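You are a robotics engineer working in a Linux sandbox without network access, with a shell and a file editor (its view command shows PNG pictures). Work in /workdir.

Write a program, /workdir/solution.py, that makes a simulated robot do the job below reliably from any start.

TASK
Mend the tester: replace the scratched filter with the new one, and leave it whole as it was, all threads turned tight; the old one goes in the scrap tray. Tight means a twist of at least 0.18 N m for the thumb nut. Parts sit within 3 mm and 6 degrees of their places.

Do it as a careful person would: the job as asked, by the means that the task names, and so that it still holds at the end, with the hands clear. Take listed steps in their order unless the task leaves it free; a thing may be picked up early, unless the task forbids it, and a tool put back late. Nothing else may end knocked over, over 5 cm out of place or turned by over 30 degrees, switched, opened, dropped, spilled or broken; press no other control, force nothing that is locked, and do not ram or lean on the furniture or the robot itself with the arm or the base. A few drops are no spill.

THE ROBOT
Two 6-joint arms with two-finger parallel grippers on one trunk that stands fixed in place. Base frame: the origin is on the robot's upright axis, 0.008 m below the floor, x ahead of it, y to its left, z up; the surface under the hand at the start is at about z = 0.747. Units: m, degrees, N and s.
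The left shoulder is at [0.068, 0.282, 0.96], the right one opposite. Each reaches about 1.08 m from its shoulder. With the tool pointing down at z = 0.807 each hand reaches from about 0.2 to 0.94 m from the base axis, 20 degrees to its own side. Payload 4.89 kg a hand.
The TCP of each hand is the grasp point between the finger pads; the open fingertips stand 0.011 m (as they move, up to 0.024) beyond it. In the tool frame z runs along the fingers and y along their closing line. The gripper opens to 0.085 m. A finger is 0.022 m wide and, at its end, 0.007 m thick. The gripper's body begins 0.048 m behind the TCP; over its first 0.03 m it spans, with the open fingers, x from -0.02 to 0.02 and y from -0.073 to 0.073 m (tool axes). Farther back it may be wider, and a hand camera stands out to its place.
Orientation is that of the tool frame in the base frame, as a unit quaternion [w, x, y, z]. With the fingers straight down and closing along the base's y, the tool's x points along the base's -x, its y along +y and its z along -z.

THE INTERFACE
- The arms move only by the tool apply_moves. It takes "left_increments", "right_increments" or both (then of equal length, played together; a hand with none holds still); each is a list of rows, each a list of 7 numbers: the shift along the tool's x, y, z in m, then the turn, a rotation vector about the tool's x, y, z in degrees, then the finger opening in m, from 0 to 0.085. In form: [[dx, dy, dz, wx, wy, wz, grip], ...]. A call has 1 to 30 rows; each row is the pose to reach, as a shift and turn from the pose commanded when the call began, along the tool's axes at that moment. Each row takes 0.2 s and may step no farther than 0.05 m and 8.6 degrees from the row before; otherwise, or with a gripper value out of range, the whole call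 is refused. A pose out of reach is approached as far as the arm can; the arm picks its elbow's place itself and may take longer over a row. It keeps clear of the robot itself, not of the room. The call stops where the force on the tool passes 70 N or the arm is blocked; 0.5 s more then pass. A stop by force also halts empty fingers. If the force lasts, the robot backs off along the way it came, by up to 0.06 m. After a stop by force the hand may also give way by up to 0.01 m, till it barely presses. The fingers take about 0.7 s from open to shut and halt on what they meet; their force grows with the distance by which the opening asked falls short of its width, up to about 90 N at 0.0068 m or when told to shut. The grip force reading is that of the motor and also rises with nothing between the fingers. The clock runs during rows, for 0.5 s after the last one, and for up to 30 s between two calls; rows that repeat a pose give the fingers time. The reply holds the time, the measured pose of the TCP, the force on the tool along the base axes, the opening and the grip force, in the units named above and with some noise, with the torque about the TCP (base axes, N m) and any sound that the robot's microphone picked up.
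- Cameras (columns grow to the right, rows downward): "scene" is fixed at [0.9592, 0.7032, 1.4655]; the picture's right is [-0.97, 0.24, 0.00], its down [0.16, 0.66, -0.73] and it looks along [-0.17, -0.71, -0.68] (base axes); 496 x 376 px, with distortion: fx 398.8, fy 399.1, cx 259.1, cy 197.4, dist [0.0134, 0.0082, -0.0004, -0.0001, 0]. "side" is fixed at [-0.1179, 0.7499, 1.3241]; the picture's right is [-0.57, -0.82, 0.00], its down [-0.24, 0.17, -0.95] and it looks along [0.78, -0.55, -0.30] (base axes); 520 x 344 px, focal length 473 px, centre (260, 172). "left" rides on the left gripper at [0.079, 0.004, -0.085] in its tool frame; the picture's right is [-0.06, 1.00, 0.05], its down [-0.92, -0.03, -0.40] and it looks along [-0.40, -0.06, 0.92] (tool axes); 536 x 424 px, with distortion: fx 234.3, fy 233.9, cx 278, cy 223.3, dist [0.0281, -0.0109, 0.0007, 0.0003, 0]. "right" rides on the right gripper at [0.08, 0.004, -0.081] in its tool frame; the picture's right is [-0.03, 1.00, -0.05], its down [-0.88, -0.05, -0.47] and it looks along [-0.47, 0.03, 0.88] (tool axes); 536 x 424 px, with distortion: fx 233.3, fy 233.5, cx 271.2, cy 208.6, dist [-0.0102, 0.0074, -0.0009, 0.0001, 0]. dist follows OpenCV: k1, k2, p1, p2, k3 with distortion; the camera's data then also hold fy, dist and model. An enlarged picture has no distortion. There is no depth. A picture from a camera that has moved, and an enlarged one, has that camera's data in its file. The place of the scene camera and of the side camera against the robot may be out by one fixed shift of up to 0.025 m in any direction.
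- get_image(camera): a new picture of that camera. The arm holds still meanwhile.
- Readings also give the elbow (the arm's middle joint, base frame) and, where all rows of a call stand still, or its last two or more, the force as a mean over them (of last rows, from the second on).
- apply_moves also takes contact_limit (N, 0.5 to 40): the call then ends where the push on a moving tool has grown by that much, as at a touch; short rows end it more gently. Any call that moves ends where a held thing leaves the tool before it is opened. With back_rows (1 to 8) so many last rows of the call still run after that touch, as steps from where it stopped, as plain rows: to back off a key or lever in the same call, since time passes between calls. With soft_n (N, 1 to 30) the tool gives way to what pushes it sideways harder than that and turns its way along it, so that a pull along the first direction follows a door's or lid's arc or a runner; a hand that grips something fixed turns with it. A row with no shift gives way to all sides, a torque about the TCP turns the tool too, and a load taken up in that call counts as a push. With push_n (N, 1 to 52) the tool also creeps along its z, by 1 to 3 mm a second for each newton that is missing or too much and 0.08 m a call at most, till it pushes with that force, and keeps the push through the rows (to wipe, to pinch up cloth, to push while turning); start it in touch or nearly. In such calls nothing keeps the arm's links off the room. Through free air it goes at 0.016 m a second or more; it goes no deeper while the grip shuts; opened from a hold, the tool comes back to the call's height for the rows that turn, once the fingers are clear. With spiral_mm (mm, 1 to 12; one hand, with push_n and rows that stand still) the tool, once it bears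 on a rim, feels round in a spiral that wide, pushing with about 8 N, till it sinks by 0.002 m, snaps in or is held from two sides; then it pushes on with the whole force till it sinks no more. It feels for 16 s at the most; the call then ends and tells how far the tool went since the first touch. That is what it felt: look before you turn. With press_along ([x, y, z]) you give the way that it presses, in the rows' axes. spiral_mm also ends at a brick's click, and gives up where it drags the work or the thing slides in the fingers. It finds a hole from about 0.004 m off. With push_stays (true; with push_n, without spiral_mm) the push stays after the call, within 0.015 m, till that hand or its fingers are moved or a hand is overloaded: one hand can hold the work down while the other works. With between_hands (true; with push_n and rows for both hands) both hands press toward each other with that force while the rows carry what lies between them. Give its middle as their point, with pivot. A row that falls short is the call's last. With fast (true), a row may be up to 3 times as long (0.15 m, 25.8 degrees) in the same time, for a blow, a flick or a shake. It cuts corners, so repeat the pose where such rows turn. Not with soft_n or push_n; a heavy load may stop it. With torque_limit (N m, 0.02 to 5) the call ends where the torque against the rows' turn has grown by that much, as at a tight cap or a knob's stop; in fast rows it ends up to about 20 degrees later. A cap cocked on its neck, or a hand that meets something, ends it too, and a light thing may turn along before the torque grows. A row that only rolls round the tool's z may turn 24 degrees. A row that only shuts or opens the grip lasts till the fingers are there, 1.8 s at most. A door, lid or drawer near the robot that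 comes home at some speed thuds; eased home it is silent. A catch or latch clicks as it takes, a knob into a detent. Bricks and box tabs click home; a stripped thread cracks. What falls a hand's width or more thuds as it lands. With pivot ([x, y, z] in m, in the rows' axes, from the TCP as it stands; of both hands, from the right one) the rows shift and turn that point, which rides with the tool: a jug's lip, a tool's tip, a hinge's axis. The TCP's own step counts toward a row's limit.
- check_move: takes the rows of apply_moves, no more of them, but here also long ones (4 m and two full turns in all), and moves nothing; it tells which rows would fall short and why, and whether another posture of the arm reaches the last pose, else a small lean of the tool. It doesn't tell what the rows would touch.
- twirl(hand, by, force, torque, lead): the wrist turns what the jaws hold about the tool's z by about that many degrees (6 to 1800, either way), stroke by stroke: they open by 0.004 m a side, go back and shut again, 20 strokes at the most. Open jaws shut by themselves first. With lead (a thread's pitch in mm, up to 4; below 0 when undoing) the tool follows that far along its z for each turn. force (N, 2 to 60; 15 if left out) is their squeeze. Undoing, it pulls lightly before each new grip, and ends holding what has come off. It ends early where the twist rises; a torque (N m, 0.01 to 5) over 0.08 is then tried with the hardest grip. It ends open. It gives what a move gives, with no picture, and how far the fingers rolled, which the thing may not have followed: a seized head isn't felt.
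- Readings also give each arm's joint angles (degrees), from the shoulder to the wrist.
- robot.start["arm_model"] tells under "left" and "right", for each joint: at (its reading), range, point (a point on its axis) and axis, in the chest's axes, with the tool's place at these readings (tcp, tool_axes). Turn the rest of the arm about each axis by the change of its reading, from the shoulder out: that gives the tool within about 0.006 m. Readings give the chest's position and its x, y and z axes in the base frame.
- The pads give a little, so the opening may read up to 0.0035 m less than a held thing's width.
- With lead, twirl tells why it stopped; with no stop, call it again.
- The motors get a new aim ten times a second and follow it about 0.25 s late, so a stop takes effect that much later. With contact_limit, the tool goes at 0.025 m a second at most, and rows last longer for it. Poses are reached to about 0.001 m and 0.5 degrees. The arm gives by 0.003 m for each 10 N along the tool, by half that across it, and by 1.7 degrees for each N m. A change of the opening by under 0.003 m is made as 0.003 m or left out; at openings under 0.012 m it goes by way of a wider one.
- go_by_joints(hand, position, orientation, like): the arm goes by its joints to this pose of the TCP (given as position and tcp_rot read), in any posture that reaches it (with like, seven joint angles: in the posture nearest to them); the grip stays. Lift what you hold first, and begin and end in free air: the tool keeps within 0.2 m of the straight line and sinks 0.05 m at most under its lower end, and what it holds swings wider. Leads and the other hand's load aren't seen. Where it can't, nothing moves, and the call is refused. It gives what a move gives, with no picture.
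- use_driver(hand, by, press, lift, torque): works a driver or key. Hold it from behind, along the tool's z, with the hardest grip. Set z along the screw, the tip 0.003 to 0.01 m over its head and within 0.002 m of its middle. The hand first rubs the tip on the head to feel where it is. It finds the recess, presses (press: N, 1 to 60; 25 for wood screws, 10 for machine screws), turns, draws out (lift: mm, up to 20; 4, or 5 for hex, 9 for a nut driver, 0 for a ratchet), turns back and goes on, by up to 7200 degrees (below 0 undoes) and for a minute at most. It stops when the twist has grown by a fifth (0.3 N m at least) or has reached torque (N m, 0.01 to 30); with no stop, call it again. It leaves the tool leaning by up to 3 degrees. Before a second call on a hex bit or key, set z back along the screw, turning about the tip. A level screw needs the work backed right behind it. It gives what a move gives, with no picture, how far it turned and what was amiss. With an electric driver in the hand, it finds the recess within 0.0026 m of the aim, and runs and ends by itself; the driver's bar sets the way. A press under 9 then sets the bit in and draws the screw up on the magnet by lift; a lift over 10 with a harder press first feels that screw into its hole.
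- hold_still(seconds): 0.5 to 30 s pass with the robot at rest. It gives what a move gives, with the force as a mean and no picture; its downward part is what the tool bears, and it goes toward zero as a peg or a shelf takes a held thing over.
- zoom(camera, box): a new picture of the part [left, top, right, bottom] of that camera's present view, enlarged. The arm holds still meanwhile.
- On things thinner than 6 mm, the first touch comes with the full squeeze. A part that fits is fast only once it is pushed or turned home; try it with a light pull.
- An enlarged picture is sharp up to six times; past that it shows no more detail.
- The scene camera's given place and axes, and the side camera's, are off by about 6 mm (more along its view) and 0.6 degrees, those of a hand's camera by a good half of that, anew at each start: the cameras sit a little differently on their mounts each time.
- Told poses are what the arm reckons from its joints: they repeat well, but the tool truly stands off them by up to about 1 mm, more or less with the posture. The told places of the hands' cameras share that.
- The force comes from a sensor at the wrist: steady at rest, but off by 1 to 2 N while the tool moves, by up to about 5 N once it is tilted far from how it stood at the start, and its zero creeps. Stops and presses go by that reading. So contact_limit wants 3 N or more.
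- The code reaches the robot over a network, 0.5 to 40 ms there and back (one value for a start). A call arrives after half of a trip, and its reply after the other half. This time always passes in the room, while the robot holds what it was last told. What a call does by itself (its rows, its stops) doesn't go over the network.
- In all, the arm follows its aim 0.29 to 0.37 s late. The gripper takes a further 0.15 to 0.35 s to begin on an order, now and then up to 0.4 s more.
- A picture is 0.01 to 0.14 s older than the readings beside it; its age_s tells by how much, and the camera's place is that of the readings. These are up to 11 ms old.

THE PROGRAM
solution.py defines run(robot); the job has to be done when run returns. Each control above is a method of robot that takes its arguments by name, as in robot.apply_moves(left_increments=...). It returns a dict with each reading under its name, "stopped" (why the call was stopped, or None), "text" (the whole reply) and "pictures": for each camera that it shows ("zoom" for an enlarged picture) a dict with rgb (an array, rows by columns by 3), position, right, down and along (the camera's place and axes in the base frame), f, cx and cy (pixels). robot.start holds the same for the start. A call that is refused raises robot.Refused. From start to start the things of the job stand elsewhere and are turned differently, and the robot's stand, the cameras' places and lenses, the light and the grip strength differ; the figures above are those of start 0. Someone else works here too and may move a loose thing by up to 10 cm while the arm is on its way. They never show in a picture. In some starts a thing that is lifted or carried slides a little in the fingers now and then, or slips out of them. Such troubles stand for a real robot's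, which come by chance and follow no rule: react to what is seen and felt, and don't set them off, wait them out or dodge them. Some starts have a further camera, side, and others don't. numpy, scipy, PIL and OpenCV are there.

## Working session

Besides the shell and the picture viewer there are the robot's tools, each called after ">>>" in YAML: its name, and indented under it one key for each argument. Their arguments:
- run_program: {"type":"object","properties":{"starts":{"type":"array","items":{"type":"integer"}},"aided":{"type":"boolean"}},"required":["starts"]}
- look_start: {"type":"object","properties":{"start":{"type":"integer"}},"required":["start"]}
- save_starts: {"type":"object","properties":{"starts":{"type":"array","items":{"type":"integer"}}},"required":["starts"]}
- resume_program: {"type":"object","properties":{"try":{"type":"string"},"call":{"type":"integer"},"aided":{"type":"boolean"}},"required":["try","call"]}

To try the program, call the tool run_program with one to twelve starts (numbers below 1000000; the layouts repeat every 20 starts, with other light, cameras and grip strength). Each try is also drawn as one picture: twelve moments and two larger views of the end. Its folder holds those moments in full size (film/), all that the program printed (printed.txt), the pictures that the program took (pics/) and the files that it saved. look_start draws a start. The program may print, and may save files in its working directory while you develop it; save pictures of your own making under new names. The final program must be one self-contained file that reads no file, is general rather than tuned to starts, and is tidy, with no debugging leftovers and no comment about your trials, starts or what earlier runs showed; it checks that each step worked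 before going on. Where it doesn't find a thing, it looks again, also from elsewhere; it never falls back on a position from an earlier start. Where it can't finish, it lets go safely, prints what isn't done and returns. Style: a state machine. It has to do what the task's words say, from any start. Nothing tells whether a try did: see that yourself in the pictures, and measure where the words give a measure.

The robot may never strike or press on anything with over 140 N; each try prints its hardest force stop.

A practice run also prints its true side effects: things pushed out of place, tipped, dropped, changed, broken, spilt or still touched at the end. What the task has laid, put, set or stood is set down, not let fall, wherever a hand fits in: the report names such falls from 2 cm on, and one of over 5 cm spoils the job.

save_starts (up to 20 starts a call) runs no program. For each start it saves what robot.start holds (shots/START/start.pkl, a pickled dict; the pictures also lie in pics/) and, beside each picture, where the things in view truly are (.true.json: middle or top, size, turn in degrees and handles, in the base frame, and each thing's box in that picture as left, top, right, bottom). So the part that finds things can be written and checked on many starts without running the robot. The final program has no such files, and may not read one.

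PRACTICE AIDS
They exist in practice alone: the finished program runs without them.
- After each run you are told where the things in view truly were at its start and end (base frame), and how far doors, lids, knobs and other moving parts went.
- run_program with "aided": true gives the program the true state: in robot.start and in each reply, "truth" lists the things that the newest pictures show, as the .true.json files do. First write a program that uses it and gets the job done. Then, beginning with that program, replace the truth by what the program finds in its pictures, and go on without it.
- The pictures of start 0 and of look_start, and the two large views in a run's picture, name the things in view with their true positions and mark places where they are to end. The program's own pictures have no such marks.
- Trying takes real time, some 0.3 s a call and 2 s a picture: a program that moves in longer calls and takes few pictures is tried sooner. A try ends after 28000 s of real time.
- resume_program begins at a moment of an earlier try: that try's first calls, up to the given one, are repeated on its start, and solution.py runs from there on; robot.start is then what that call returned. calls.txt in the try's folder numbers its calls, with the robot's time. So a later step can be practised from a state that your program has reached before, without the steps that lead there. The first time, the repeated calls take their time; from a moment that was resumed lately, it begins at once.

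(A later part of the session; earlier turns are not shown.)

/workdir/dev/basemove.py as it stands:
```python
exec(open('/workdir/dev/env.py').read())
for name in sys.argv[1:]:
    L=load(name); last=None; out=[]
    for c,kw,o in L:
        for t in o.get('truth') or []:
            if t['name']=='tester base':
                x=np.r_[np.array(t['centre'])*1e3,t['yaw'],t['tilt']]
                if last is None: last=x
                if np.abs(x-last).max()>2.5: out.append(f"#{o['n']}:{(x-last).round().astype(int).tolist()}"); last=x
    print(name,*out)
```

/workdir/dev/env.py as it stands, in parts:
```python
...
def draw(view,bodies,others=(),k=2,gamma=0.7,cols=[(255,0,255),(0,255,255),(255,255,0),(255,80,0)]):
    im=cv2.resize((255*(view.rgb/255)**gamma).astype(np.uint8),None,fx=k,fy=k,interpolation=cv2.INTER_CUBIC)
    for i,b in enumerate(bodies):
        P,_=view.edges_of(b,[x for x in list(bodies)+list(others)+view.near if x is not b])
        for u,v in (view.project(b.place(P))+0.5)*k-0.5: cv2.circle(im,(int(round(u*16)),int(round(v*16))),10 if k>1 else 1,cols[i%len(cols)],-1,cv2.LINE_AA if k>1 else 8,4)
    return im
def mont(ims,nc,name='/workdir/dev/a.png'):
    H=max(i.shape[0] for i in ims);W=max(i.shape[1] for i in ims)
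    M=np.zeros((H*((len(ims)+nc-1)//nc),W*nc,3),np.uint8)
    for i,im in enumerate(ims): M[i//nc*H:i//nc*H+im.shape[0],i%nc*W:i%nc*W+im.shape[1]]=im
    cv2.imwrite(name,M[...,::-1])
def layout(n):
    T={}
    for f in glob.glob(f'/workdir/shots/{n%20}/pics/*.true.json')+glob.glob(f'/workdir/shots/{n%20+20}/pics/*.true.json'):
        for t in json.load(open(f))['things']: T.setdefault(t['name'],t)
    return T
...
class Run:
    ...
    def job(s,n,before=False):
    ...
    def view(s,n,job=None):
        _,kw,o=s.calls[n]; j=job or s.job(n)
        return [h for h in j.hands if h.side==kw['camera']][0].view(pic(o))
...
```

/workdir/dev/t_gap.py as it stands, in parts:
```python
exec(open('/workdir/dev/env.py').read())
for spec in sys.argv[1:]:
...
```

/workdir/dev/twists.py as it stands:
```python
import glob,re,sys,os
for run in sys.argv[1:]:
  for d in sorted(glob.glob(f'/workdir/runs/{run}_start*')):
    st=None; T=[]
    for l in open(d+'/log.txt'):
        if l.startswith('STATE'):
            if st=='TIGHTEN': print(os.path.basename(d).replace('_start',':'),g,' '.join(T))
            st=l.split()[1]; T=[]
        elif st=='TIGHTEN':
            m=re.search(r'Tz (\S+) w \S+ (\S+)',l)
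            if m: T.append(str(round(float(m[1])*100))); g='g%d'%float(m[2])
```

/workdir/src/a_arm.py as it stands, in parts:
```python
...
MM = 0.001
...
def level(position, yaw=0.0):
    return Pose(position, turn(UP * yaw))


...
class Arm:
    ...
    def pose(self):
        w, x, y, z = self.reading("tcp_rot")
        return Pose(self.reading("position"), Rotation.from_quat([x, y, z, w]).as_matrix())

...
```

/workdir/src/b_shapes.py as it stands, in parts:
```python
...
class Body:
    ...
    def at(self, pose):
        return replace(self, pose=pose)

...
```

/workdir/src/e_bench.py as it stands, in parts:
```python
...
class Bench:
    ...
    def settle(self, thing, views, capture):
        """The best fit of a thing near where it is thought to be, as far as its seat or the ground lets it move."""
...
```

```bash
cd /workdir && cat > dev/t_tray.py <<'EOF'
exec(open('/workdir/dev/env.py').read())
r=Run('029_start130'); j=r.job(41); b=j.bench
views=[r.view(n,j) for n in (35,37,39,41)]
tray=b.tray.at(level([0.736,-0.282,b.floor],127))
print(b.floor,b.tray.scale)
m=b.settle(tray,views,3*MM); print(m.edges,m.paint,m.seen,m.body.pose.p)
for sc in (0.9,0.93,0.96,1.0,1.03,1.06,1.1):
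    m2=b.settle(replace(tray,scale=sc),views,3*MM); print(sc,m2.edges,m2.paint,m2.seen,m2.body.pose.p)
mont([draw(v,[m.body],k=1) for v in views+[r.view(4,j),r.view(2,j)]],3)
EOF
python dev/t_tray.py; python - <<'EOF'
exec(open('/workdir/dev/env.py').read())
for n in range(20):
    T=layout(n); print(n,T.get('scrap tray',{}).get('size'),T.get('scrap',{}).get('size'),T['tester base'].get('size'))
EOF
```

```text
0.7432813835314264 1.0
0.6867565424266455 0.6614640355110168 1.0 [ 0.735  -0.2803  0.7433]
0.9 0.7581803671189146 0.9831035733222961 1.0 [ 0.7352 -0.2814  0.7433]
0.93 0.7685554668794893 0.9712613224983215 1.0 [ 0.7367 -0.2812  0.7433]
0.96 0.822452229299363 0.889346718788147 1.0 [ 0.7372 -0.2809  0.7433]
1.0 0.6867565424266455 0.6614640355110168 1.0 [ 0.735  -0.2803  0.7433]
1.03 0.6204437400950872 0.5725829601287842 1.0 [ 0.7321 -0.28    0.7433]
1.06 0.5901116427432217 0.4789045751094818 1.0 [ 0.7302 -0.2793  0.7433]
1.1 0.4280155642023346 0.40081873536109924 1.0 [ 0.7348 -0.2865  0.7433]
0 None [0.092, 0.092] [0.15, 0.085, 0.12]
1 None [0.092, 0.092] [0.148, 0.083, 0.119]
2 [0.098, 0.098, 0.022] [0.092, 0.092] [0.157, 0.088, 0.125]
3 [0.093, 0.093, 0.021] [0.088, 0.088] [0.15, 0.084, 0.12]
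4 [0.1, 0.1, 0.021] [0.094, 0.094] [0.154, 0.087, 0.123]
5 [0.094, 0.094, 0.021] [0.089, 0.089] [0.158, 0.089, 0.126]
6 [0.097, 0.097, 0.021] [0.091, 0.091] [0.156, 0.088, 0.125]
7 [0.095, 0.095, 0.02] [0.09, 0.09] [0.154, 0.086, 0.123]
8 [0.097, 0.097, 0.021] [0.091, 0.091] [0.152, 0.085, 0.122]
9 [0.096, 0.096, 0.021] [0.09, 0.09] [0.15, 0.084, 0.12]
10 [0.093, 0.093, 0.022] [0.087, 0.087] [0.155, 0.087, 0.124]
11 [0.095, 0.095, 0.02] [0.089, 0.089] [0.149, 0.084, 0.119]
12 [0.094, 0.094, 0.021] [0.088, 0.088] [0.157, 0.088, 0.126]
13 [0.098, 0.098, 0.022] [0.092, 0.092] [0.151, 0.085, 0.121]
14 [0.099, 0.099, 0.022] [0.093, 0.093] [0.157, 0.088, 0.126]
15 [0.093, 0.093, 0.022] [0.087, 0.087] [0.155, 0.087, 0.124]
16 [0.098, 0.098, 0.022] [0.092, 0.092] [0.158, 0.089, 0.127]
17 [0.092, 0.092, 0.022] [0.087, 0.087] [0.15, 0.084, 0.12]
18 [0.095, 0.095, 0.021] [0.089, 0.089] [0.152, 0.085, 0.122]
19 [0.095, 0.095, 0.022] [0.089, 0.089] [0.16, 0.09, 0.128]
```

View /workdir/dev/a.png

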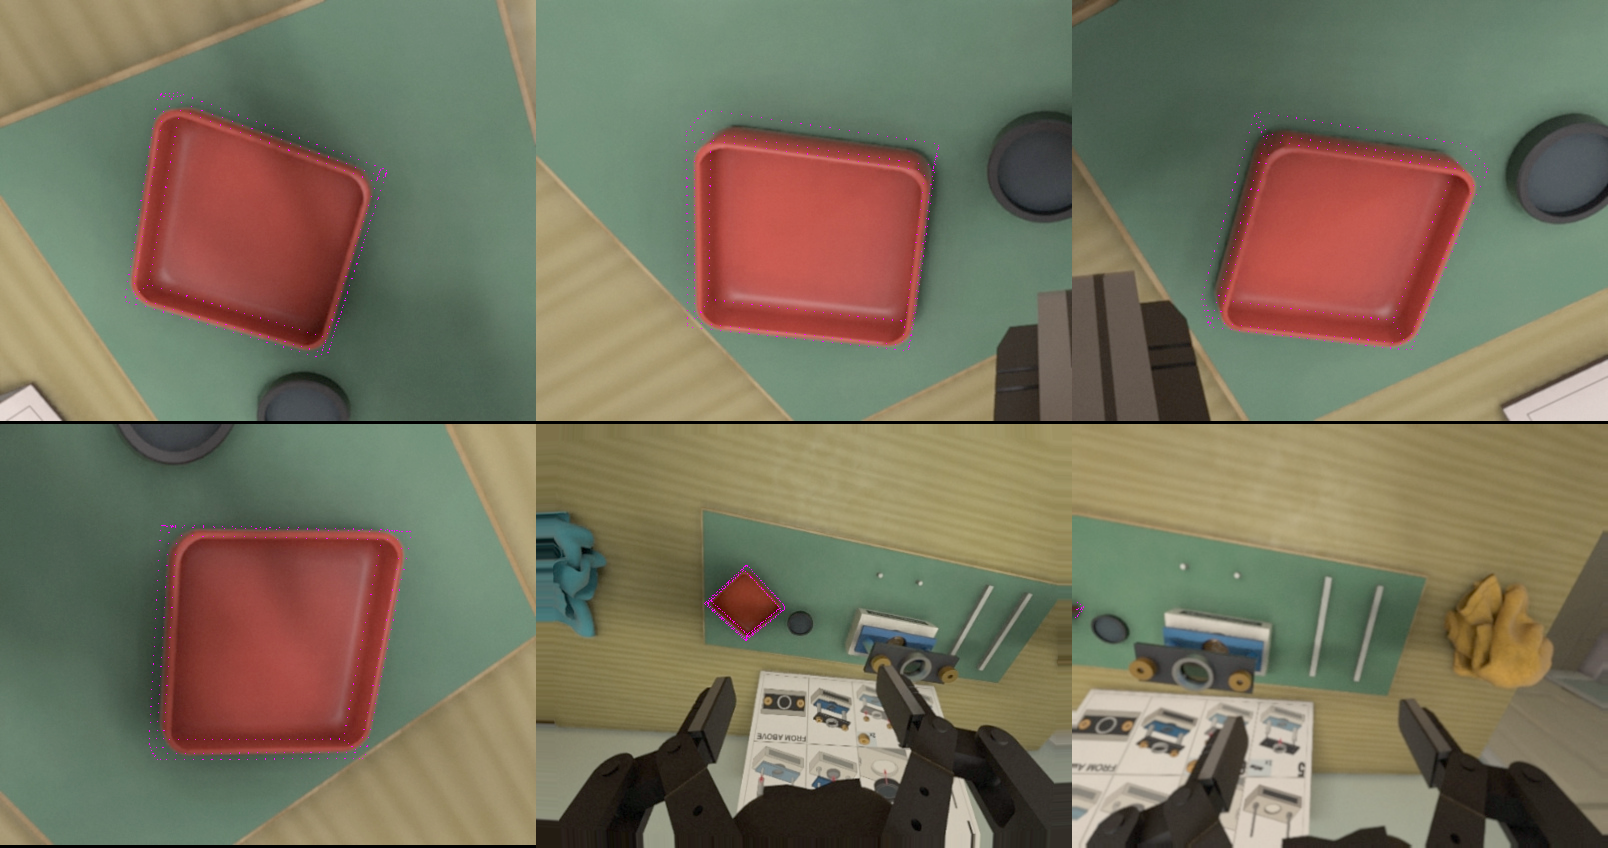

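```bash
cd /workdir && grep -v "^   #\|^track" runs/029_start150/log.txt | tail -n +25 | cut -c1-230 | head -150
```

```text
STATE GRASP thumb nut @21 err [-0.2  0.2 -1.1] tilt 0
STATE UNSCREW thumb nut @26
left 1.54
left 2.84
left 3.74
left 4.94
left 6.04
left 6.94
left 8.64
left 9.54
nut [ 0.37 -0.62 -3.08] 0.99
left 6.46
STATE LIFT thumb nut @65
STATE CARRY thumb nut @67
TROUBLE stopped on the way: stopped in row 7 (left hand): the held thing left the tool; the commanded pose is now the measured one
STATE RECOVER thumb nut @70 err [ 29.3 113.6   8.1] tilt 0
STATE CHOOSE thumb nut @73 err [ 0.4  1.  34. ] tilt 0
STATE SEARCH thumb nut @73
guess [ 0.699 -0.109  0.75 ] 0.88 [ 0.699 -0.109  0.75 ] 0 0.92 0.98 1.0 [([0.7, -0.11, 0.751], 137.0, 0), ([0.805, -0.068, 0.864], 127.0, 0)]
STATE CHOOSE thumb nut @90 err [-0.8  0.8 -1.4] tilt 0
STATE APPROACH thumb nut @90
plan left BENCH [ 0.      0.     27.8998] (12.442961865889885, array([0., 0., 0.])) (16.875987126752705, array([0., 0., 0.])) [ 0.7004 -0.1089  0.7429]
check thumb nut [0.32 0.22 0.  ] 0.93 1.0 1.0
STATE GRASP thumb nut @93 err [-0.5  1.  -1.4] tilt 0
STATE LIFT thumb nut @98
STATE CARRY thumb nut @99
hold thumb nut [-0.3  0.1  0.3] 0.2 0.95
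STATE SET_DOWN thumb nut @102 err [-0.6  1.  -1.1] tilt 0
down [-0.1287  0.1091 -0.1735]
STATE RELEASE thumb nut @105
STATE VERIFY thumb nut @107
check thumb nut [-0.08  0.16  0.  ] 0.96 1.0 1.0
STATE CHOOSE thumb nut @109 err [-0.5  0.2 -0.9] tilt 0
STATE APPROACH thumb nut @109
plan left BENCH [ 0.      0.     27.8998] (-65.53226250822267, array([0., 0., 0.])) (2.853820280010382, array([0., 0., 0.])) [0.7456 0.0807 0.7429]
tester [819.5241 -11.0018 742.8736] -105.07
tester [819.5522 -11.0252 742.8736] -104.8 0.83
check thumb nut [0.04 0.11 0.5 ] 0.89 0.92 1.0
STATE GRASP thumb nut @114 err [-0.3  0.9 -1. ] tilt 0
STATE UNSCREW thumb nut @119
left 2.04
left 3.34
left 4.34
left 5.74
left 6.84
left 7.54
left 9.44
nut [-0.13 -0.29 -1.64] 1.0
left 7.81
STATE LIFT thumb nut @154
STATE CARRY thumb nut @156
DROPPED thumb nut [0.7454 0.0806 0.886 ]
TROUBLE DROP
STATE RECOVER thumb nut @158 err [103.7  42.1 121. ] tilt 0
STATE CHOOSE thumb nut @160 err [ -37.7 -153.4  142.2] tilt 180
STATE SEARCH thumb nut @160
guess [0.783 0.234 0.749] 0.56 [0.783 0.234 0.75 ] 180 0.71 0.99 1.0 [([0.701, -0.109, 0.751], 142.0, 0), ([0.783, 0.234, 0.751], 124.0, 180)]
STATE CHOOSE thumb nut @185 err [-0.4  0.4 -1. ] tilt 180
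STATE APPROACH thumb nut @185
plan left BENCH [-1.2087  0.     18.1476] (94.3663873493307, array([ 43.6823, -10.8102,   0.    ])) (-89.4404896201477, array([ 38.9711, -22.5   ,   0.    ])) [0.7419 0.0744 0.756 ]
check thumb nut [0.25 0.67 0.  ] 0.85 1.0 1.0
STATE GRASP thumb nut @188 err [-0.2  1.1 -1. ] tilt 180
STATE LIFT thumb nut @193
STATE CARRY thumb nut @194
hold thumb nut [-0.5 -0.  -0.2] 1.0 0.87
STATE SET_DOWN thumb nut @199 err [-0.4  1.7 -0.6] tilt 91
down [ 0.4537  0.109  -0.2397]
STATE RELEASE thumb nut @202
STATE VERIFY thumb nut @204
check thumb nut [ 1.75 -1.55  0.  ] 0.88 0.89 1.0
STATE CHOOSE thumb nut @206 err [-0.5  1.  -1. ] tilt 90
STATE APPROACH thumb nut @206
plan left BENCH [-9.0672  0.     28.4235] (-117.3008296632031, array([-38.8056,  22.7844,   0.    ])) (93.33998106508199, array([-44.9823,  -1.2613,   0.    ])) [0.7456 0.0807 0.7429]
check thumb nut [-0.68 -0.59  0.  ] 0.94 1.0 1.0
STATE GRASP thumb nut @211 err [-1.1  0.4 -1. ] tilt 90
STATE LIFT thumb nut @216
STATE CARRY thumb nut @217
hold thumb nut [ 1.1 -0.1  0.3] 1.2 0.93
STATE SET_DOWN thumb nut @221 err [-0.8  0.6 -1.3] tilt 0
down [-0.0846 -0.3382 -0.2836]
STATE RELEASE thumb nut @224
STATE VERIFY thumb nut @226
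check thumb nut [-0.17 -0.11  0.  ] 0.88 0.42 0.96
STATE CHOOSE thumb nut @228 err [-0.7 -0.6 -0.9] tilt 0
STATE APPROACH eyepiece bridge @228
plan left BENCH [ 0.      0.     15.5144] (-84.04793209710158, array([0., 0., 0.])) (-97.40324395489012, array([0., 0., 0.])) [0.7822 0.2095 0.7526]
tester [819.5522 -11.0252 742.8736] -104.8
tester [819.4773 -11.1208 742.8736] -104.91 0.8
check eyepiece bridge [0.07 0.13 0.  ] 0.81 0.99 0.74
STATE GRASP eyepiece bridge @233 err [-0.5  1.  -0.8] tilt 0
STATE LIFT eyepiece bridge @238
STATE CARRY eyepiece bridge @240
DROPPED eyepiece bridge [0.7928 0.1484 0.8926]
TROUBLE DROP
STATE RECOVER eyepiece bridge @242 err [  28.5 -108.    78.2] tilt 34
STATE CHOOSE eyepiece bridge @244 err [  1.8  51.4 123.2] tilt 34
STATE SEARCH eyepiece bridge @244
guess [0.791 0.097 0.777] 0.72 [0.791 0.098 0.777] 34 0.77 0.94 1.0 [([0.791, 0.097, 0.779], -121.0, 34)]
STATE CHOOSE eyepiece bridge @260 err [-0.4  0.5 -1.7] tilt 34
STATE APPROACH eyepiece bridge @260
plan left BENCH [ 0.476   0.     18.8016] (-97.96598692234295, array([ -2.5629, -36.6331,   0.    ])) (-91.5133135317462, array([16.5376, -3.9379,  0.    ])) [0.7822 0.2095 0.7526]
check eyepiece bridge [0.35 0.2  0.  ] 0.87 0.88 0.75
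STATE GRASP eyepiece bridge @263 err [-0.   0.7 -1.7] tilt 34
TROUBLE the fingers met something on the way to the eyepiece bridge
STATE RECOVER eyepiece bridge @266 err [2.  1.7 1.3] tilt 46
STATE CHOOSE eyepiece bridge @269 err [2.  1.7 1.3] tilt 46
STATE APPROACH eyepiece bridge @269
plan left BENCH [ 0.476   0.     18.8016] (-97.99657406725856, array([ -2.5655, -36.6329,   0.    ])) (-91.5133135317462, array([16.5376, -3.9379,  0.    ])) [0.7822 0.2095 0.7526]
check eyepiece bridge [-2.23 -0.01  0.  ] 0.5 0.92 0.74
STATE GRASP eyepiece bridge @273 err [-0.2  1.8  1.3] tilt 46
TROUBLE the eyepiece bridge is not between the fingers
STATE RECOVER eyepiece bridge @278 err [1.8 1.8 0.3] tilt 85
STATE CHOOSE eyepiece bridge @281 err [ 7.8 -1.2  1.3] tilt 90
STATE APPROACH eyepiece bridge @281
plan left BENCH [ 0.476   0.     18.8016] (57.683088316812814, array([-34.0695, -17.8327,   0.    ])) (76.75432376883691, array([-16.5376,   3.9379,   0.    ])) [0.7822 0.2095 0.7526]
check eyepiece bridge [6.61 1.57 0.  ] 0.13 0.67 0.83
STATE CHOOSE eyepiece bridge @284 err [ 7.8 -1.2  1.3] tilt 90
STATE SEARCH eyepiece bridge @284
guess [0.784 0.099 0.771] 0.33 [0.78  0.099 0.775] 90 0.81 0.96 1.0 [([0.781, 0.099, 0.776], -122.0, 90)]
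STATE CHOOSE eyepiece bridge @335 err [-0.7  0.2 -1. ] tilt 90
STATE APPROACH eyepiece bridge @335
STATE SHOVE eyepiece bridge @335
STATE SEARCH eyepiece bridge @340
guess [0.76  0.115 0.753] 0.8 [0.76  0.115 0.754] 177 0.86 0.91 1.0 [([0.76, 0.115, 0.755], -118.0, 177)]
STATE CHOOSE eyepiece bridge @357 err [-0.2  0.  -1.5] tilt 177
STATE SEARCH eyepiece bridge @357
guess [0.708 0.24  0.752] 0.39 [0.706 0.24  0.747] 95 0.26 0.75 1.0 [([0.701, -0.109, 0.751], 142.0, 0), ([0.744, 0.081, 0.752], -130.0, 3)]
guess [0.699 0.198 0.751] 0.35 [0.698 0.2   0.742] 85 0.23 0.67 1.0 [([0.701, -0.109, 0.751], 142.0, 0), ([0.744, 0.081, 0.752], -130.0, 3)]
guess [0.647 0.27  0.743] 0.32 [0.647 0.29  0.749] 94 0.13 0.89 1.0 [([0.701, -0.109, 0.751], 142.0, 0), ([0.744, 0.081, 0.752], -130.0, 3)]
guess [ 0.643 -0.033  0.751] 0.29 [ 0.643 -0.032  0.744] 90 0.27 0.75 1.0 [([0.701, -0.109, 0.751], 142.0, 0), ([0.744, 0.081, 0.752], -130.0, 3)]
guess [ 0.585 -0.277  0.751] 0.32 [ 0.587 -0.257  0.744] 98 0.26 0.95 1.0 [([0.701, -0.109, 0.751], 142.0, 0), ([0.744, 0.081, 0.752], -130.0, 3)]
guess [0.721 0.281 0.752] 0.25 [0.718 0.294 0.752] 88 0.24 0.82 1.0 [([0.701, -0.109, 0.751], 142.0, 0), ([0.744, 0.081, 0.752], -130.0, 3)]
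guess [ 0.6   -0.181  0.741] 0.32 [ 0.608 -0.166  0.745] 95 0.28 0.93 1.0 [([0.701, -0.109, 0.751], 142.0, 0), ([0.744, 0.081, 0.752], -130.0, 3)]
guess [0.641 0.252 0.747] 0.41 [0.655 0.261 0.746] 88 0.16 0.95 1.0 [([0.701, -0.109, 0.751], 142.0, 0), ([0.744, 0.081, 0.752], -130.0, 3)]
TROUBLE the thumb nut was not found
STATE RECOVER eyepiece bridge @475 err [-0.2  0.  -1.5] tilt 177
STATE CHOOSE eyepiece bridge @477 err [-0.2  0.  -1.5] tilt 177
STATE SEARCH eyepiece bridge @477
guess [0.693 0.231 0.744] 0.34 [0.706 0.244 0.742] 92 0.21 0.81 1.0 [([0.701, -0.109, 0.751], 142.0, 0), ([0.744, 0.081, 0.752], -130.0, 3)]
guess [0.933 0.034 0.761] 0.3 [0.926 0.042 0.751] 82 0.33 0.89 1.0 [([0.701, -0.109, 0.751], 142.0, 0), ([0.744, 0.081, 0.752], -130.0, 3)]
guess [ 0.868 -0.212  0.756] 0.3 [ 0.867 -0.2    0.75 ] 69 0.35 0.9 1.0 [([0.701, -0.109, 0.751], 142.0, 0), ([0.744, 0.081, 0.752], -130.0, 3)]
guess [0.869 0.399 0.746] 0.35 [0.875 0.418 0.744] 74 0.29 1.0 1.0 [([0.701, -0.109, 0.751], 142.0, 0), ([0.744, 0.081, 0.752], -130.0, 3)]
guess [0.793 0.407 0.74 ] 0.31 [0.795 0.408 0.741] 43 0.18 0.99 1.0 [([0.701, -0.109, 0.751], 142.0, 0), ([0.744, 0.081, 0.752], -130.0, 3)]
TROUBLE the thumb nut was not found
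STATE GIVE_UP eyepiece bridge @570
STATE WITHDRAW eyepiece bridge @572
real time 2596 cpu 721
```

```bash
cd /workdir && grep -v "^   #\|^track" runs/029_start151/log.txt | awk '/APPROACH scratched/{f=1} f' | cut -c1-230 | head -70; echo ......; grep -B22 -A30 "did not come free" runs/029_start151/log.txt | cut -c1-200
```

```text
STATE APPROACH scratched filter @424
plan left TRAY [ 0.      0.     25.7223] (58.972927855654916, array([0., 0., 0.])) (2.1470184100799656, array([ 0.8179,  1.4338, -0.    ])) [ 0.6222 -0.2083  0.7434]
tester [607.5722  97.1127 741.0872] -109.39
tester [607.527   96.9962 741.0872] -109.42 0.84
check scratched filter [-0.08 -0.03  0.  ] 0.77 0.92 0.96
STATE GRASP scratched filter @430 err [ 0.5 -0.  -0.2] tilt 0
STATE PRY scratched filter @435
[([0.608, 0.097, 0.779], -109.0, 4)] [([0.607, 0.097, 0.801], -109.0, 0)]
STATE LIFT scratched filter @445
STATE CARRY scratched filter @447
DROPPED scratched filter [ 0.6226 -0.2082  0.8485]
TROUBLE DROP
STATE RECOVER scratched filter @449 err [-17.5 277.   16.8] tilt 155
STATE CHOOSE scratched filter @452 err [ -2.3 -28.3  94.2] tilt 155
STATE SEARCH scratched filter @452
guess [ 0.626 -0.178  0.754] 0.4 [ 0.626 -0.179  0.76 ] 25 0.71 0.92 1.0 [([0.625, -0.18, 0.76], -178.0, 155)]
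STATE CHOOSE scratched filter @468 err [ 0.9  0.7 -0.5] tilt 155
STATE APPROACH scratched filter @468
plan left TRAY [-7.5338  0.     26.5947] (138.50242594546881, array([12.4236,  1.8046, -0.    ])) (2.0035512851265764, array([ 8.3093, 11.4404, -0.    ])) [ 0.6222 -0.2083  0.7434]
check scratched filter [-0.16  0.02  0.  ] 0.7 0.83 1.0
STATE GRASP scratched filter @472 err [ 0.7  0.7 -0.5] tilt 155
STATE LIFT scratched filter @477
STATE CARRY scratched filter @478
hold scratched filter [-0.1  0.5 -0.2] 0.5 0.75
STATE SET_DOWN scratched filter @481 err [-0.2  0.2 -1.3] tilt 179
down [0.2036 0.0497 1.5088]
STATE RELEASE scratched filter @484
STATE VERIFY scratched filter @486
check scrap tray [ 0.62 -0.74  0.  ] 0.75 0.84 0.94
check scratched filter [0.62 0.21 0.  ] 0.58 0.8 1.0
STATE CHOOSE scratched filter @489 err [ 1.1  0.4 -2.1] tilt 180
STATE APPROACH scratched filter @489
plan left TRAY [-6.5754  0.     25.8001] (95.08117880500572, array([-0.0874,  2.0311,  0.    ])) (2.386646152205003, array([ 1.4084,  2.24  , -0.    ])) [ 0.6228 -0.209   0.7434]
check scratched filter [-0.23  0.74  0.  ] 0.62 0.79 1.0
STATE CHOOSE scratched filter @492 err [ 0.9  1.2 -2.1] tilt 180
STATE APPROACH scratched filter @492
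plan left TRAY [-6.5754  0.     25.8001] (89.52370465902317, array([ 0.1105,  2.0299, -0.    ])) (2.7377563063502635, array([ 1.3909,  2.2509, -0.    ])) [ 0.6228 -0.2073  0.7434]
check scratched filter [-0.22 -0.29  0.  ] 0.64 0.78 1.0
STATE GRASP scratched filter @495 err [ 0.7  0.9 -2.1] tilt 180
STATE LIFT scratched filter @500
STATE CARRY scratched filter @501
hold scratched filter [ 0.8  0.2 -1.2] 0.4 0.63
STATE SET_DOWN scratched filter @504 err [ 1.5 -0.4 -1.8] tilt 177
down [-0.1738  0.163   0.8627]
STATE RELEASE scratched filter @507
STATE VERIFY scratched filter @509
check scrap tray [ 0.57 -0.02  0.  ] 0.71 0.81 0.94
check scratched filter [ 0.41 -0.14  0.  ] 0.52 0.8 1.0
STATE CHOOSE scratched filter @512 err [ 0.5 -0.  -2.1] tilt 180
STATE APPROACH scratched filter @512
plan left TRAY [-6.5754  0.     25.8001] (94.2532309206486, array([-0.0576,  2.0321,  0.    ])) (2.412049317207135, array([ 1.4078,  2.2403, -0.    ])) [ 0.6241 -0.2103  0.7434]
check scratched filter [-0.1   0.82  0.  ] 0.65 0.79 1.0
STATE CHOOSE scratched filter @515 err [ 0.4  0.8 -2.1] tilt 180
STATE APPROACH scratched filter @515
plan left TRAY [-6.5754  0.     25.8001] (89.18894682025075, array([ 0.1223,  2.0292, -0.    ])) (2.603864411274799, array([ 1.3955,  2.248 , -0.    ])) [ 0.6232 -0.2073  0.7434]
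check scratched filter [0.05 0.04 0.  ] 0.63 0.79 1.0
STATE GRASP scratched filter @518 err [ 0.4  0.8 -2.1] tilt 180
STATE LIFT scratched filter @523
STATE CARRY scratched filter @524
hold scratched filter [ 1.1  0.3 -1.6] 0.6 0.66
STATE SET_DOWN scratched filter @527 err [ 1.2 -0.6 -2.2] tilt 178
down [ 0.63   -0.5661  0.7627]
STATE RELEASE scratched filter @530
STATE VERIFY scratched filter @532
check scrap tray [ 1.03 -0.11  0.  ] 0.72 0.8 0.95
check scratched filter [0.41 0.12 0.  ] 0.53 0.8 1.0
STATE CHOOSE scratched filter @535 err [ 0.7 -0.3 -2.1] tilt 180
STATE APPROACH scratched filter @535
plan left TRAY [-6.5754  0.     25.8001] (92.96981686007149, array([-0.0129,  2.0329,  0.    ])) (2.481404248419466, array([ 1.4053,  2.2419, -0.    ])) [ 0.6244 -0.2106  0.7434]
check scratched filter [-0.41  0.91  0.  ] 0.6 0.79 1.0
......
   #110 t=240.6 l n=5 [17.7 0.0 -17.7|0 0 0|33.1] 499.2 130.4 821.4 F -3.29 -1.26 -1.13 Tz -0.13 w 33.7 0.1 j -80
   #111 zoom left [213, 210, 321, 295]
check thumb nut [ 3.32 -2.76  0.  ] 0.86 0.85 1.0
STATE CHOOSE thumb nut @111 err [ 0.5  0.5 -0.3] tilt 90
STATE APPROACH thumb nut @111
plan left BENCH [-8.6604  0.     28.798 ] (-122.60054697345477, array([-38.909 ,  22.6073,   0.    ])) (84.30806942351734, array([-44.9994,  -0.2404,   0.    ])) [0.5086 0.147  0.7411]
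   #112 t=241.8 l n=2 [14.3 -0.0 -13.8|-0 -0 -0|33.1] 499.0 130.4 841.3 F -3.5 -1.1 -1.4 Tz -0.18 w 33.7 0.0 j -80
   #113 t=245.2 l n=14 [27.1 4.3 27.2|0 -90 -0|33.1] 521.8 161.5 841.4 F 2.4 1.5 -1.2 Tz -0.23 w 33.7 0.2 j -132
   #114 t=246.5 l n=3 [11.2 0.0 11.2|-0 0 -0|33.1] 522.1 161.2 825.8 F 2.77 1.3 -1.09 Tz -0.26 w 33.7 0.0 j -132
   #115 get_image left
track scrap tray [-0.9  1.7  0. ] 0.57 0.28 0.62
track new filter [0. 0. 0.] 0.0 0.0 0.0
   #116 zoom left [214, 113, 321, 198]
check thumb nut [-0.91 -0.61  0.  ] 0.9 0.99 1.0
STATE GRASP thumb nut @116 err [-0.3 -0.1 -0.3] tilt 90
   #117 t=247.5 l n=1 [0.0 0.0 0.0|0 0 0|33.1] 522.1 161.1 825.9 F 2.61 1.2 -0.89 Tz -0.27 w 33.7 0.1 j -132
   #118 t=248.7 l n=3 [19.8 -0.3 21.2|0 -0 0|33.1] 521.3 160.8 796.2 F 2.3 1.7 -0.8 Tz -0.19 w 33.7 0.1 j -132
   #119 t=250.8 l n=7 [20.2 0.1 20.2|-0 0 0|33.1] cont=4.800000000000001 521.6 160.8 767.6 F 2.8 1.3 -0.9 Tz -0.28 w 33.7 0.0 j -132
   #120 t=252.0 l n=3 [0.0 0.0 0.0|0 0 0|33.1] 521.7 160.8 767.8 F 2.82 1.39 -0.69 Tz -0.28 w 33.7 0.1 j -132
   #121 t=253.2 l n=1 [0.0 0.0 0.0|0 0 0|21.1] 521.7 160.8 767.8 F 2.82 1.45 -0.67 Tz -0.3 w 24.8 19.3 j -132
STATE LIFT thumb nut @121
   #122 t=255.5 l n=8 [-21.2 0.0 -21.2|0 -0 -0|21.1] cont=6.0 521.2 160.9 797.9 F 2.9 1.6 -1.1 Tz -0.3 w 20.1 0.1 j -132 stopped:row 8 ( the held thing left the tool; the commanded p
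TROUBLE the thumb nut did not come free
STATE RECOVER thumb nut @122 err [-18.3 -26.1   4.7] tilt 180
   #123 t=256.8 l n=3 [0.0 0.0 0.0|0 0 0|21.1] 521.3 160.9 797.8 F 2.89 1.61 -1.09 Tz -0.3 w 20.1 0.0 j -132
   #124 t=258.0 l n=1 [0.0 0.0 0.0|0 0 0|33.1] 521.3 160.9 797.8 F 2.88 1.6 -1.11 Tz -0.29 w 32.6 0.1 j -132
   #125 t=262.9 l n=21 [-68.4 -0.0 -68.5|0 -0 0|33.1] cont=7.0 521.0 161.4 894.3 F 2.5 1.4 -0.8 Tz -0.25 w 32.6 0.2 j -132
STATE CHOOSE thumb nut @125 err [-18.6 -25.9  34.6] tilt 180
STATE SEARCH thumb nut @125
   #126 t=263.7 l n=1 [-0.1 -0.0 -0.1|0 -0 0|33.1] cont=7.0 521.0 161.4 894.2 F 2.7 1.5 -0.6 Tz -0.27 w 32.6 0.0 j -132
   #127 t=270.4 l n=30 [-25.4 -3.8 -10.8|60 13 146|33.1] 512.9 153.8 920.0 F 0.0 -0.5 0.1 Tz 0.0 w 32.6 0.1 j 99
   #128 t=271.2 l n=1 [-0.0 0.0 0.0|0 0 0|33.1] 512.9 153.8 920.0 F -0.02 -0.41 0.15 Tz 0.01 w 32.6 0.1 j 99
   #129 zoom left [110, 11, 442, 274]
   #130 t=275.3 l n=17 [-112.2 59.8 -40.2|-0 0 100|33.1] 466.6 272.4 959.8 F 0.03 -0.53 0.09 Tz 0.01 w 32.6 0.1 j -15
   #131 zoom left [65, 119, 297, 302]
   #132 t=278.0 l n=10 [-0.0 -220.0 -0.1|-0 -0 -0|33.1] 403.2 62.0 960.5 F -0.08 -0.68 0.15 Tz -0.01 w 32.6 0.1 j 14
   #133 zoom left [253, 118, 493, 308]
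   #134 t=282.1 l n=17 [-78.3 100.1 40.0|-0 0 100|33.1] 507.4 135.2 920.5 F -0.11 -0.71 0.05 Tz 0.01 w 32.6 0.1 j -99
   #135 zoom left [109, 10, 441, 273]
   #136 t=302.2 l n=30 [51.7 0.5 0.0|0 0 157|33.1] 531.0 180.6 920.9 F -0.2 -0.4 0.0 Tz 0.0 w 32.6 0.1 j 99
   #137 t=303.1 l n=1 [-0.0 0.0 -0.0|-0 0 -0|33.1] 531.0 180.6 920.9 F -0.14 -0.68 -0.14 Tz 0.0 w 32.6 0.2 j 99
   #138 zoom left [209, 99, 336, 199]
   #139 t=307.2 l n=17 [-112.3 59.8 -39.9|-0 -0 100|33.1] 477.6 296.3 960.5 F -0.23 -0.4 -0.22 Tz 0.0 w 32.6 0.0 j -15
   #140 zoom left [141, 162, 248, 246]
   #141 t=309.9 l n=10 [-0.1 -219.9 0.2|-0 0 -0|33.1] 427.0 82.2 960.2 F -0.05 -0.63 0.22 Tz 0.0 w 32.6 0.1 j 14
   #142 zoom left [302, 165, 410, 250]
   #143 t=314.0 l n=17 [-78.2 100.3 39.9|-0 0 100|33.1] 526.3 162.0 920.5 F 0.01 -0.32 0.14 Tz 0.01 w 32.6 0.0 j -99
   #144 zoom left [211, 100, 334, 198]
guess [0.53  0.171 0.748] 0.87 [0.53  0.171 0.748] 180 0.82 1.0 1.0 [([0.53, 0.17, 0.749], -11.0, 180), ([0.588, 0.044, 0.857], -1.0, 0)]
STATE CHOOSE thumb nut @144 err [ 0.1  1.  -1.1] tilt 180
STATE APPROACH thumb nut @144
plan left BENCH [-1.2167  0.     18.921 ] (20.777548307360462, array([  0.1779, -44.9996,   0.    ])) (-82.64415296726267, array([ 38.9711, -22.5   ,   0.    ])) [0.5051 0.141  0.7537]
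   #145 t=321.6 l n=20 [4.1 -13.2 106.0|-44 -29 -107|33.1] 515.7 171.4 814.5 F -1.75 -1.72 -1.68 Tz 0.19 w 32.6 0.0 j 15
```

```bash
cd /workdir && grep -v "^   #\|^track" runs/029_start156/log.txt | awk '/APPROACH scratched/{f=1} f' | cut -c1-230 | head -40; echo .....; grep -B45 -A8 "not tight yet" runs/029_start154/log.txt | cut -c1-160; python dev/basemove.py 029_start165 029_start154; python dev/twists.py 029
```

```text
STATE APPROACH scratched filter @411
plan left TRAY [ 0.      0.     25.4549] (19.668766748989242, array([0., 0., 0.])) (-37.36231150290578, array([0., 0., 0.])) [ 0.6325 -0.2303  0.7507]
tester [735.2564 -26.6952 746.7176] -139.3
tester [734.559  -26.6424 746.7176] -139.2 0.77
check scratched filter [-0.03 -0.12  0.  ] 0.82 0.78 1.0
STATE GRASP scratched filter @417 err [-0.5  0.2 -0.4] tilt 0
STATE PRY scratched filter @422
[([0.735, -0.027, 0.789], -139.0, 11)] [([0.735, -0.027, 0.81], -139.0, 0)]
STATE LIFT scratched filter @432
STATE CARRY scratched filter @434
DROPPED scratched filter [ 0.7098 -0.078   0.9052]
TROUBLE DROP
STATE RECOVER scratched filter @436 err [-0.5 -0.8 -1.4] tilt 2
STATE CHOOSE scratched filter @438 err [-25.2 -51.9 125.3] tilt 2
STATE SEARCH scratched filter @438
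guess [ 0.731 -0.028  0.789] 0.33 [ 0.735 -0.026  0.785] 2 0.46 0.7 1.0 [([0.735, -0.026, 0.786], -141.0, 2)]
TROUBLE the scratched filter was not found
STATE RECOVER scratched filter @497 err [-25.2 -51.9 125.3] tilt 2
STATE CHOOSE scratched filter @499 err [-25.2 -51.9 125.3] tilt 2
STATE SEARCH scratched filter @499
guess [ 0.735 -0.026  0.785] 0.31 [ 0.735 -0.026  0.785] 2 0.45 0.69 1.0 [([0.735, -0.026, 0.786], -141.0, 2)]
TROUBLE the scratched filter was not found
STATE RECOVER scratched filter @558 err [-25.2 -51.9 125.3] tilt 2
STATE CHOOSE scratched filter @560 err [-25.2 -51.9 125.3] tilt 2
STATE SEARCH scratched filter @560
guess [ 0.73  -0.028  0.79 ] 0.31 [ 0.735 -0.026  0.785] 2 0.42 0.69 1.0 [([0.735, -0.026, 0.786], -141.0, 2)]
TROUBLE the scratched filter was not found
STATE GIVE_UP scratched filter @619
STATE WITHDRAW scratched filter @621
real time 2333 cpu 550
.....
   #676 t=1335.8 l n=30 [0.0 0.0 0.5|0 0 150|22.4] torq=0.1 780.9 33.0 893.0 F -2.0 -2.6 0.0 Tz -0.07 w 26.0 19.3 j -40 stopped:row 13 : the torque grew by the 
   #677 zoom left [194, 216, 301, 301]
nut [-1.09  1.81  2.48] 0.96
left 1.35
STATE TIGHTEN thumb nut @677
   #678 t=1337.2 l n=1 [0.0 0.0 0.0|0 0 0|34.4] 780.9 33.0 892.9 F -1.56 -1.94 -0.14 Tz -0.03 w 34.3 0.0 j -40
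   #679 t=1338.1 l n=1 [0.0 0.0 0.0|0 0 0|34.4] 780.9 33.0 893.0 F -1.16 -1.77 -0.06 Tz -0.02 w 34.3 0.0 j -40
   #680 t=1339.6 l n=1 [0.0 0.0 0.0|0 0 0|17.4] 780.9 32.9 893.1 F -2.04 -2.55 -0.06 Tz -0.01 w 26.0 44.6 j -40
   #681 t=1340.8 l n=2 [0.0 0.0 6.0|0 0 0|17.4] 780.4 32.7 892.9 F -5.2 -2.1 10.3 Tz 0.01 w 26.0 44.7 j -40
   #682 t=1341.9 l n=1 [0.0 0.0 0.0|0 0 2|17.4] 780.7 32.8 892.9 F -5.3 -1.3 10.0 Tz 0.02 w 26.0 44.8 j -41
   #683 t=1342.8 l n=1 [0.0 0.0 0.0|0 0 2|17.4] 781.0 32.9 893.0 F -5.5 -2.7 10.9 Tz 0.06 w 26.0 45.1 j -43
   #684 t=1343.7 l n=1 [0.0 0.0 0.0|0 0 2|17.4] 780.6 32.8 892.9 F -4.6 -2.0 10.7 Tz 0.07 w 26.0 44.8 j -44
   #685 t=1344.6 l n=1 [0.0 0.0 0.0|0 0 2|17.4] 780.9 32.8 893.0 F -5.4 -3.3 11.0 Tz 0.05 w 26.0 45.1 j -46
   #686 t=1345.5 l n=1 [0.0 0.0 0.0|0 0 2|17.4] 780.8 32.8 892.9 F -4.9 -1.4 10.5 Tz 0.07 w 26.0 45.2 j -47
   #687 t=1346.5 l n=1 [0.0 0.0 0.0|0 0 2|17.4] 780.5 32.7 892.8 F -5.3 -1.6 10.7 Tz 0.07 w 26.0 44.6 j -49
   #688 t=1347.4 l n=1 [0.0 0.0 0.0|0 0 2|17.4] 780.6 32.7 892.9 F -4.9 -2.1 9.8 Tz 0.07 w 26.0 44.8 j -50
   #689 t=1348.4 l n=1 [0.0 0.0 0.0|0 0 2|17.4] 780.9 32.8 892.9 F -5.0 -2.2 10.8 Tz 0.08 w 26.0 44.9 j -52
   #690 t=1349.3 l n=1 [0.0 0.0 0.0|0 0 2|17.4] 780.7 32.7 892.9 F -4.5 -1.2 10.8 Tz 0.06 w 26.0 44.8 j -53
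   #691 t=1350.2 l n=1 [0.0 0.0 0.0|0 0 2|17.4] 780.6 32.7 892.8 F -5.1 -1.8 9.8 Tz 0.07 w 26.0 45.2 j -55
   #692 t=1351.1 l n=1 [0.0 0.0 0.0|0 0 2|17.4] 781.3 32.9 893.0 F -5.3 -3.1 11.0 Tz 0.07 w 26.0 45.0 j -56
   #693 t=1352.0 l n=1 [0.0 0.0 0.0|0 0 2|17.4] 780.9 32.8 892.9 F -5.3 -1.5 10.0 Tz 0.07 w 26.0 44.9 j -58
   #694 t=1353.0 l n=1 [0.0 0.0 0.0|0 0 2|17.4] 780.8 32.8 892.8 F -4.7 -1.1 10.3 Tz 0.12 w 26.0 45.3 j -59
   #695 t=1353.9 l n=1 [0.0 0.0 0.0|0 0 2|17.4] 780.7 32.7 892.8 F -4.4 -1.6 11.2 Tz 0.08 w 26.0 44.9 j -61
   #696 t=1354.8 l n=1 [0.0 0.0 0.0|0 0 2|17.4] 780.8 32.8 892.8 F -5.6 -2.8 10.9 Tz 0.08 w 26.0 44.4 j -62
   #697 t=1355.7 l n=1 [0.0 0.0 0.0|0 0 2|17.4] 780.7 32.8 892.8 F -4.5 -1.0 11.4 Tz 0.09 w 26.0 44.7 j -64
   #698 t=1356.6 l n=1 [0.0 0.0 0.0|0 0 2|17.4] 780.7 32.8 892.8 F -5.4 -1.5 10.4 Tz 0.07 w 26.0 45.3 j -65
   #699 t=1357.6 l n=1 [0.0 0.0 0.0|0 0 2|17.4] 780.7 32.8 892.7 F -3.3 -2.0 10.6 Tz 0.08 w 26.0 44.7 j -66
   #700 t=1358.5 l n=1 [0.0 0.0 0.0|0 0 2|17.4] 780.7 32.8 892.7 F -4.8 -1.7 11.8 Tz 0.08 w 26.0 45.0 j -68
   #701 t=1359.4 l n=1 [0.0 0.0 0.0|0 0 2|17.4] 780.7 32.8 892.8 F -5.8 -2.4 11.7 Tz 0.1 w 26.0 44.8 j -70
   #702 t=1360.3 l n=1 [0.0 0.0 0.0|0 0 2|17.4] 780.7 32.8 892.7 F -4.8 -1.9 10.8 Tz 0.12 w 26.0 45.1 j -71
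   #703 t=1361.2 l n=1 [0.0 0.0 0.0|0 0 2|17.4] 780.9 32.9 892.8 F -6.1 -2.9 11.8 Tz 0.08 w 26.0 45.1 j -73
   #704 t=1362.1 l n=1 [0.0 0.0 0.0|0 0 2|17.4] 780.7 32.8 892.7 F -5.2 -2.1 11.1 Tz 0.1 w 26.0 44.5 j -74
   #705 t=1363.0 l n=1 [0.0 0.0 0.0|0 0 2|17.4] 780.7 32.9 892.7 F -4.7 -0.9 11.1 Tz 0.11 w 26.0 44.6 j -76
   #706 t=1364.0 l n=1 [0.0 0.0 0.0|0 0 2|17.4] 780.7 32.8 892.7 F -4.6 -2.2 11.1 Tz 0.11 w 26.0 44.8 j -77
   #707 t=1364.9 l n=1 [0.0 0.0 0.0|0 0 2|17.4] 780.7 32.9 892.7 F -3.6 -2.1 10.7 Tz 0.13 w 26.0 45.1 j -79
   #708 t=1365.8 l n=1 [0.0 0.0 0.0|0 0 2|17.4] 780.7 32.9 892.7 F -3.7 -2.1 10.8 Tz 0.13 w 26.0 45.1 j -80
   #709 t=1366.7 l n=1 [0.0 0.0 0.0|0 0 2|17.4] 780.6 32.9 892.7 F -3.6 -1.6 10.7 Tz 0.15 w 26.0 44.9 j -82
   #710 t=1367.6 l n=1 [0.0 0.0 0.0|0 0 2|17.4] 780.6 32.9 892.7 F -3.3 -1.2 10.7 Tz 0.15 w 26.0 45.0 j -83
   #711 t=1368.6 l n=1 [0.0 0.0 0.0|0 0 2|17.4] 780.6 32.9 892.7 F -4.0 -1.6 11.2 Tz 0.17 w 26.0 44.8 j -85
   #712 t=1369.5 l n=1 [0.0 0.0 0.0|0 0 2|17.4] 780.7 32.9 892.7 F -5.3 -2.9 11.2 Tz 0.16 w 26.0 44.9 j -86
   #713 t=1370.4 l n=1 [0.0 0.0 0.0|0 0 2|17.4] 780.6 32.9 892.7 F -3.6 -1.3 10.5 Tz 0.18 w 26.0 44.8 j -88
   #714 t=1371.3 l n=1 [0.0 0.0 0.0|0 0 2|17.4] 780.6 32.9 892.7 F -3.7 -1.8 10.7 Tz 0.21 w 26.0 44.8 j -89
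   #715 t=1372.2 l n=1 [0.0 0.0 0.0|0 0 2|17.4] 780.6 32.9 892.7 F -3.8 -2.3 10.3 Tz 0.2 w 26.0 45.4 j -91
twist 0.2 0.3 6.0 [([0.669, 0.033, 0.757], 113.0, 0), ([0.781, 0.033, 0.87], 2.0, 0)] [([0.762, 0.089, 0.812], -71.0, 0)]
   #716 t=1373.3 l n=2 [0.0 0.0 -5.7|0 0 0|17.4] 780.6 33.0 892.7 F -2.5 -3.0 -0.5 Tz 0.16 w 26.0 44.3 j -91
TROUBLE the thumb nut is not tight yet
STATE RECOVER thumb nut @716 err [ 0.3 -0.7 -0.3] tilt 0
   #717 t=1374.7 l n=3 [0.0 0.0 0.0|0 0 0|17.4] 780.6 33.0 892.7 F -2.37 -2.63 -0.58 Tz 0.12 w 26.0 44.9 j -91
   #718 t=1375.8 l n=2 [-0.1 -0.3 1.0|0 -0 -0|17.4] cont=3.0 780.7 33.0 892.7 F -2.2 -2.0 2.2 Tz -0.18 w 26.0 44.9 j -91
   #719 t=1377.1 l n=1 [0.0 0.0 0.0|0 0 0|34.4] 780.7 32.9 891.9 F -1.67 -1.88 0.34 Tz -0.03 w 34.8 0.0 j -91
   #720 t=1378.8 l n=5 [-0.1 0.0 -16.9|-0 -0 -0|34.4] cont=7.0 780.7 32.8 909.0 F -0.5 -1.9 -0.4 Tz -0.01 w 34.8 0.1 j -91
STATE CHOOSE thumb nut @720 err [ 0.3 -0.7 -0.3] tilt 0
STATE APPROACH thumb nut @720
plan left SEAT [ 0.      0.     27.9196] (-55.28664332713369, array([-0.1562, -0.0432,  0.    ])) (-36.75818118656315, array([0., 0., 0.])) [0.7806 0.0346 0.863
029_start165 #779:[3, 0, 0, 0, 0] #906:[0, 1, 0, -3, 0] #908:[-3, 0, 0, -3, 0] #912:[-4, 0, 0, -4, 0] #915:[-4, 0, 0, -3, 0]
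029_start154 #746:[1, -2, 0, -3, 0]
029:127 g56 3 2 -2 11 -1 14 10 9 8 7 24 22 19 25 26 32 39 42 23
029:127 g54 2 2 1 10 1 13 4 19 16 20 20 20 23 19 36 -3 41 34 19
029:154 g44 -3 -2 -1 1 2 6 7 5 7 7 7 8 6 7 7 7 12 8 8 9 7 8 8 10 12 8 10 11 11 13 13 15 15 17 16 18 21 20 16
029:154 g50 3 3 3 4 24 20 28 27 30 35 37 25
029:154 g40 1 -1 1 -1 18 22 25 27 30 22
029:160 g35 1 1 1 1 14 15 16 20 19 20 24 27 21 28 30 24
029:160 g34 2 1 3 5 17 17 20 22 24 27 29 29 22
029:165 g82 2 1 2 1 12 12 14 17 19 19 22 25 27 28 29 14
029:165 g81 1 1 5 -1 11 11 14 16 14 18 23 21 22 23 23 23 26 27 9 24 27 26 22 24 14 28 19 31 16 36 24
```

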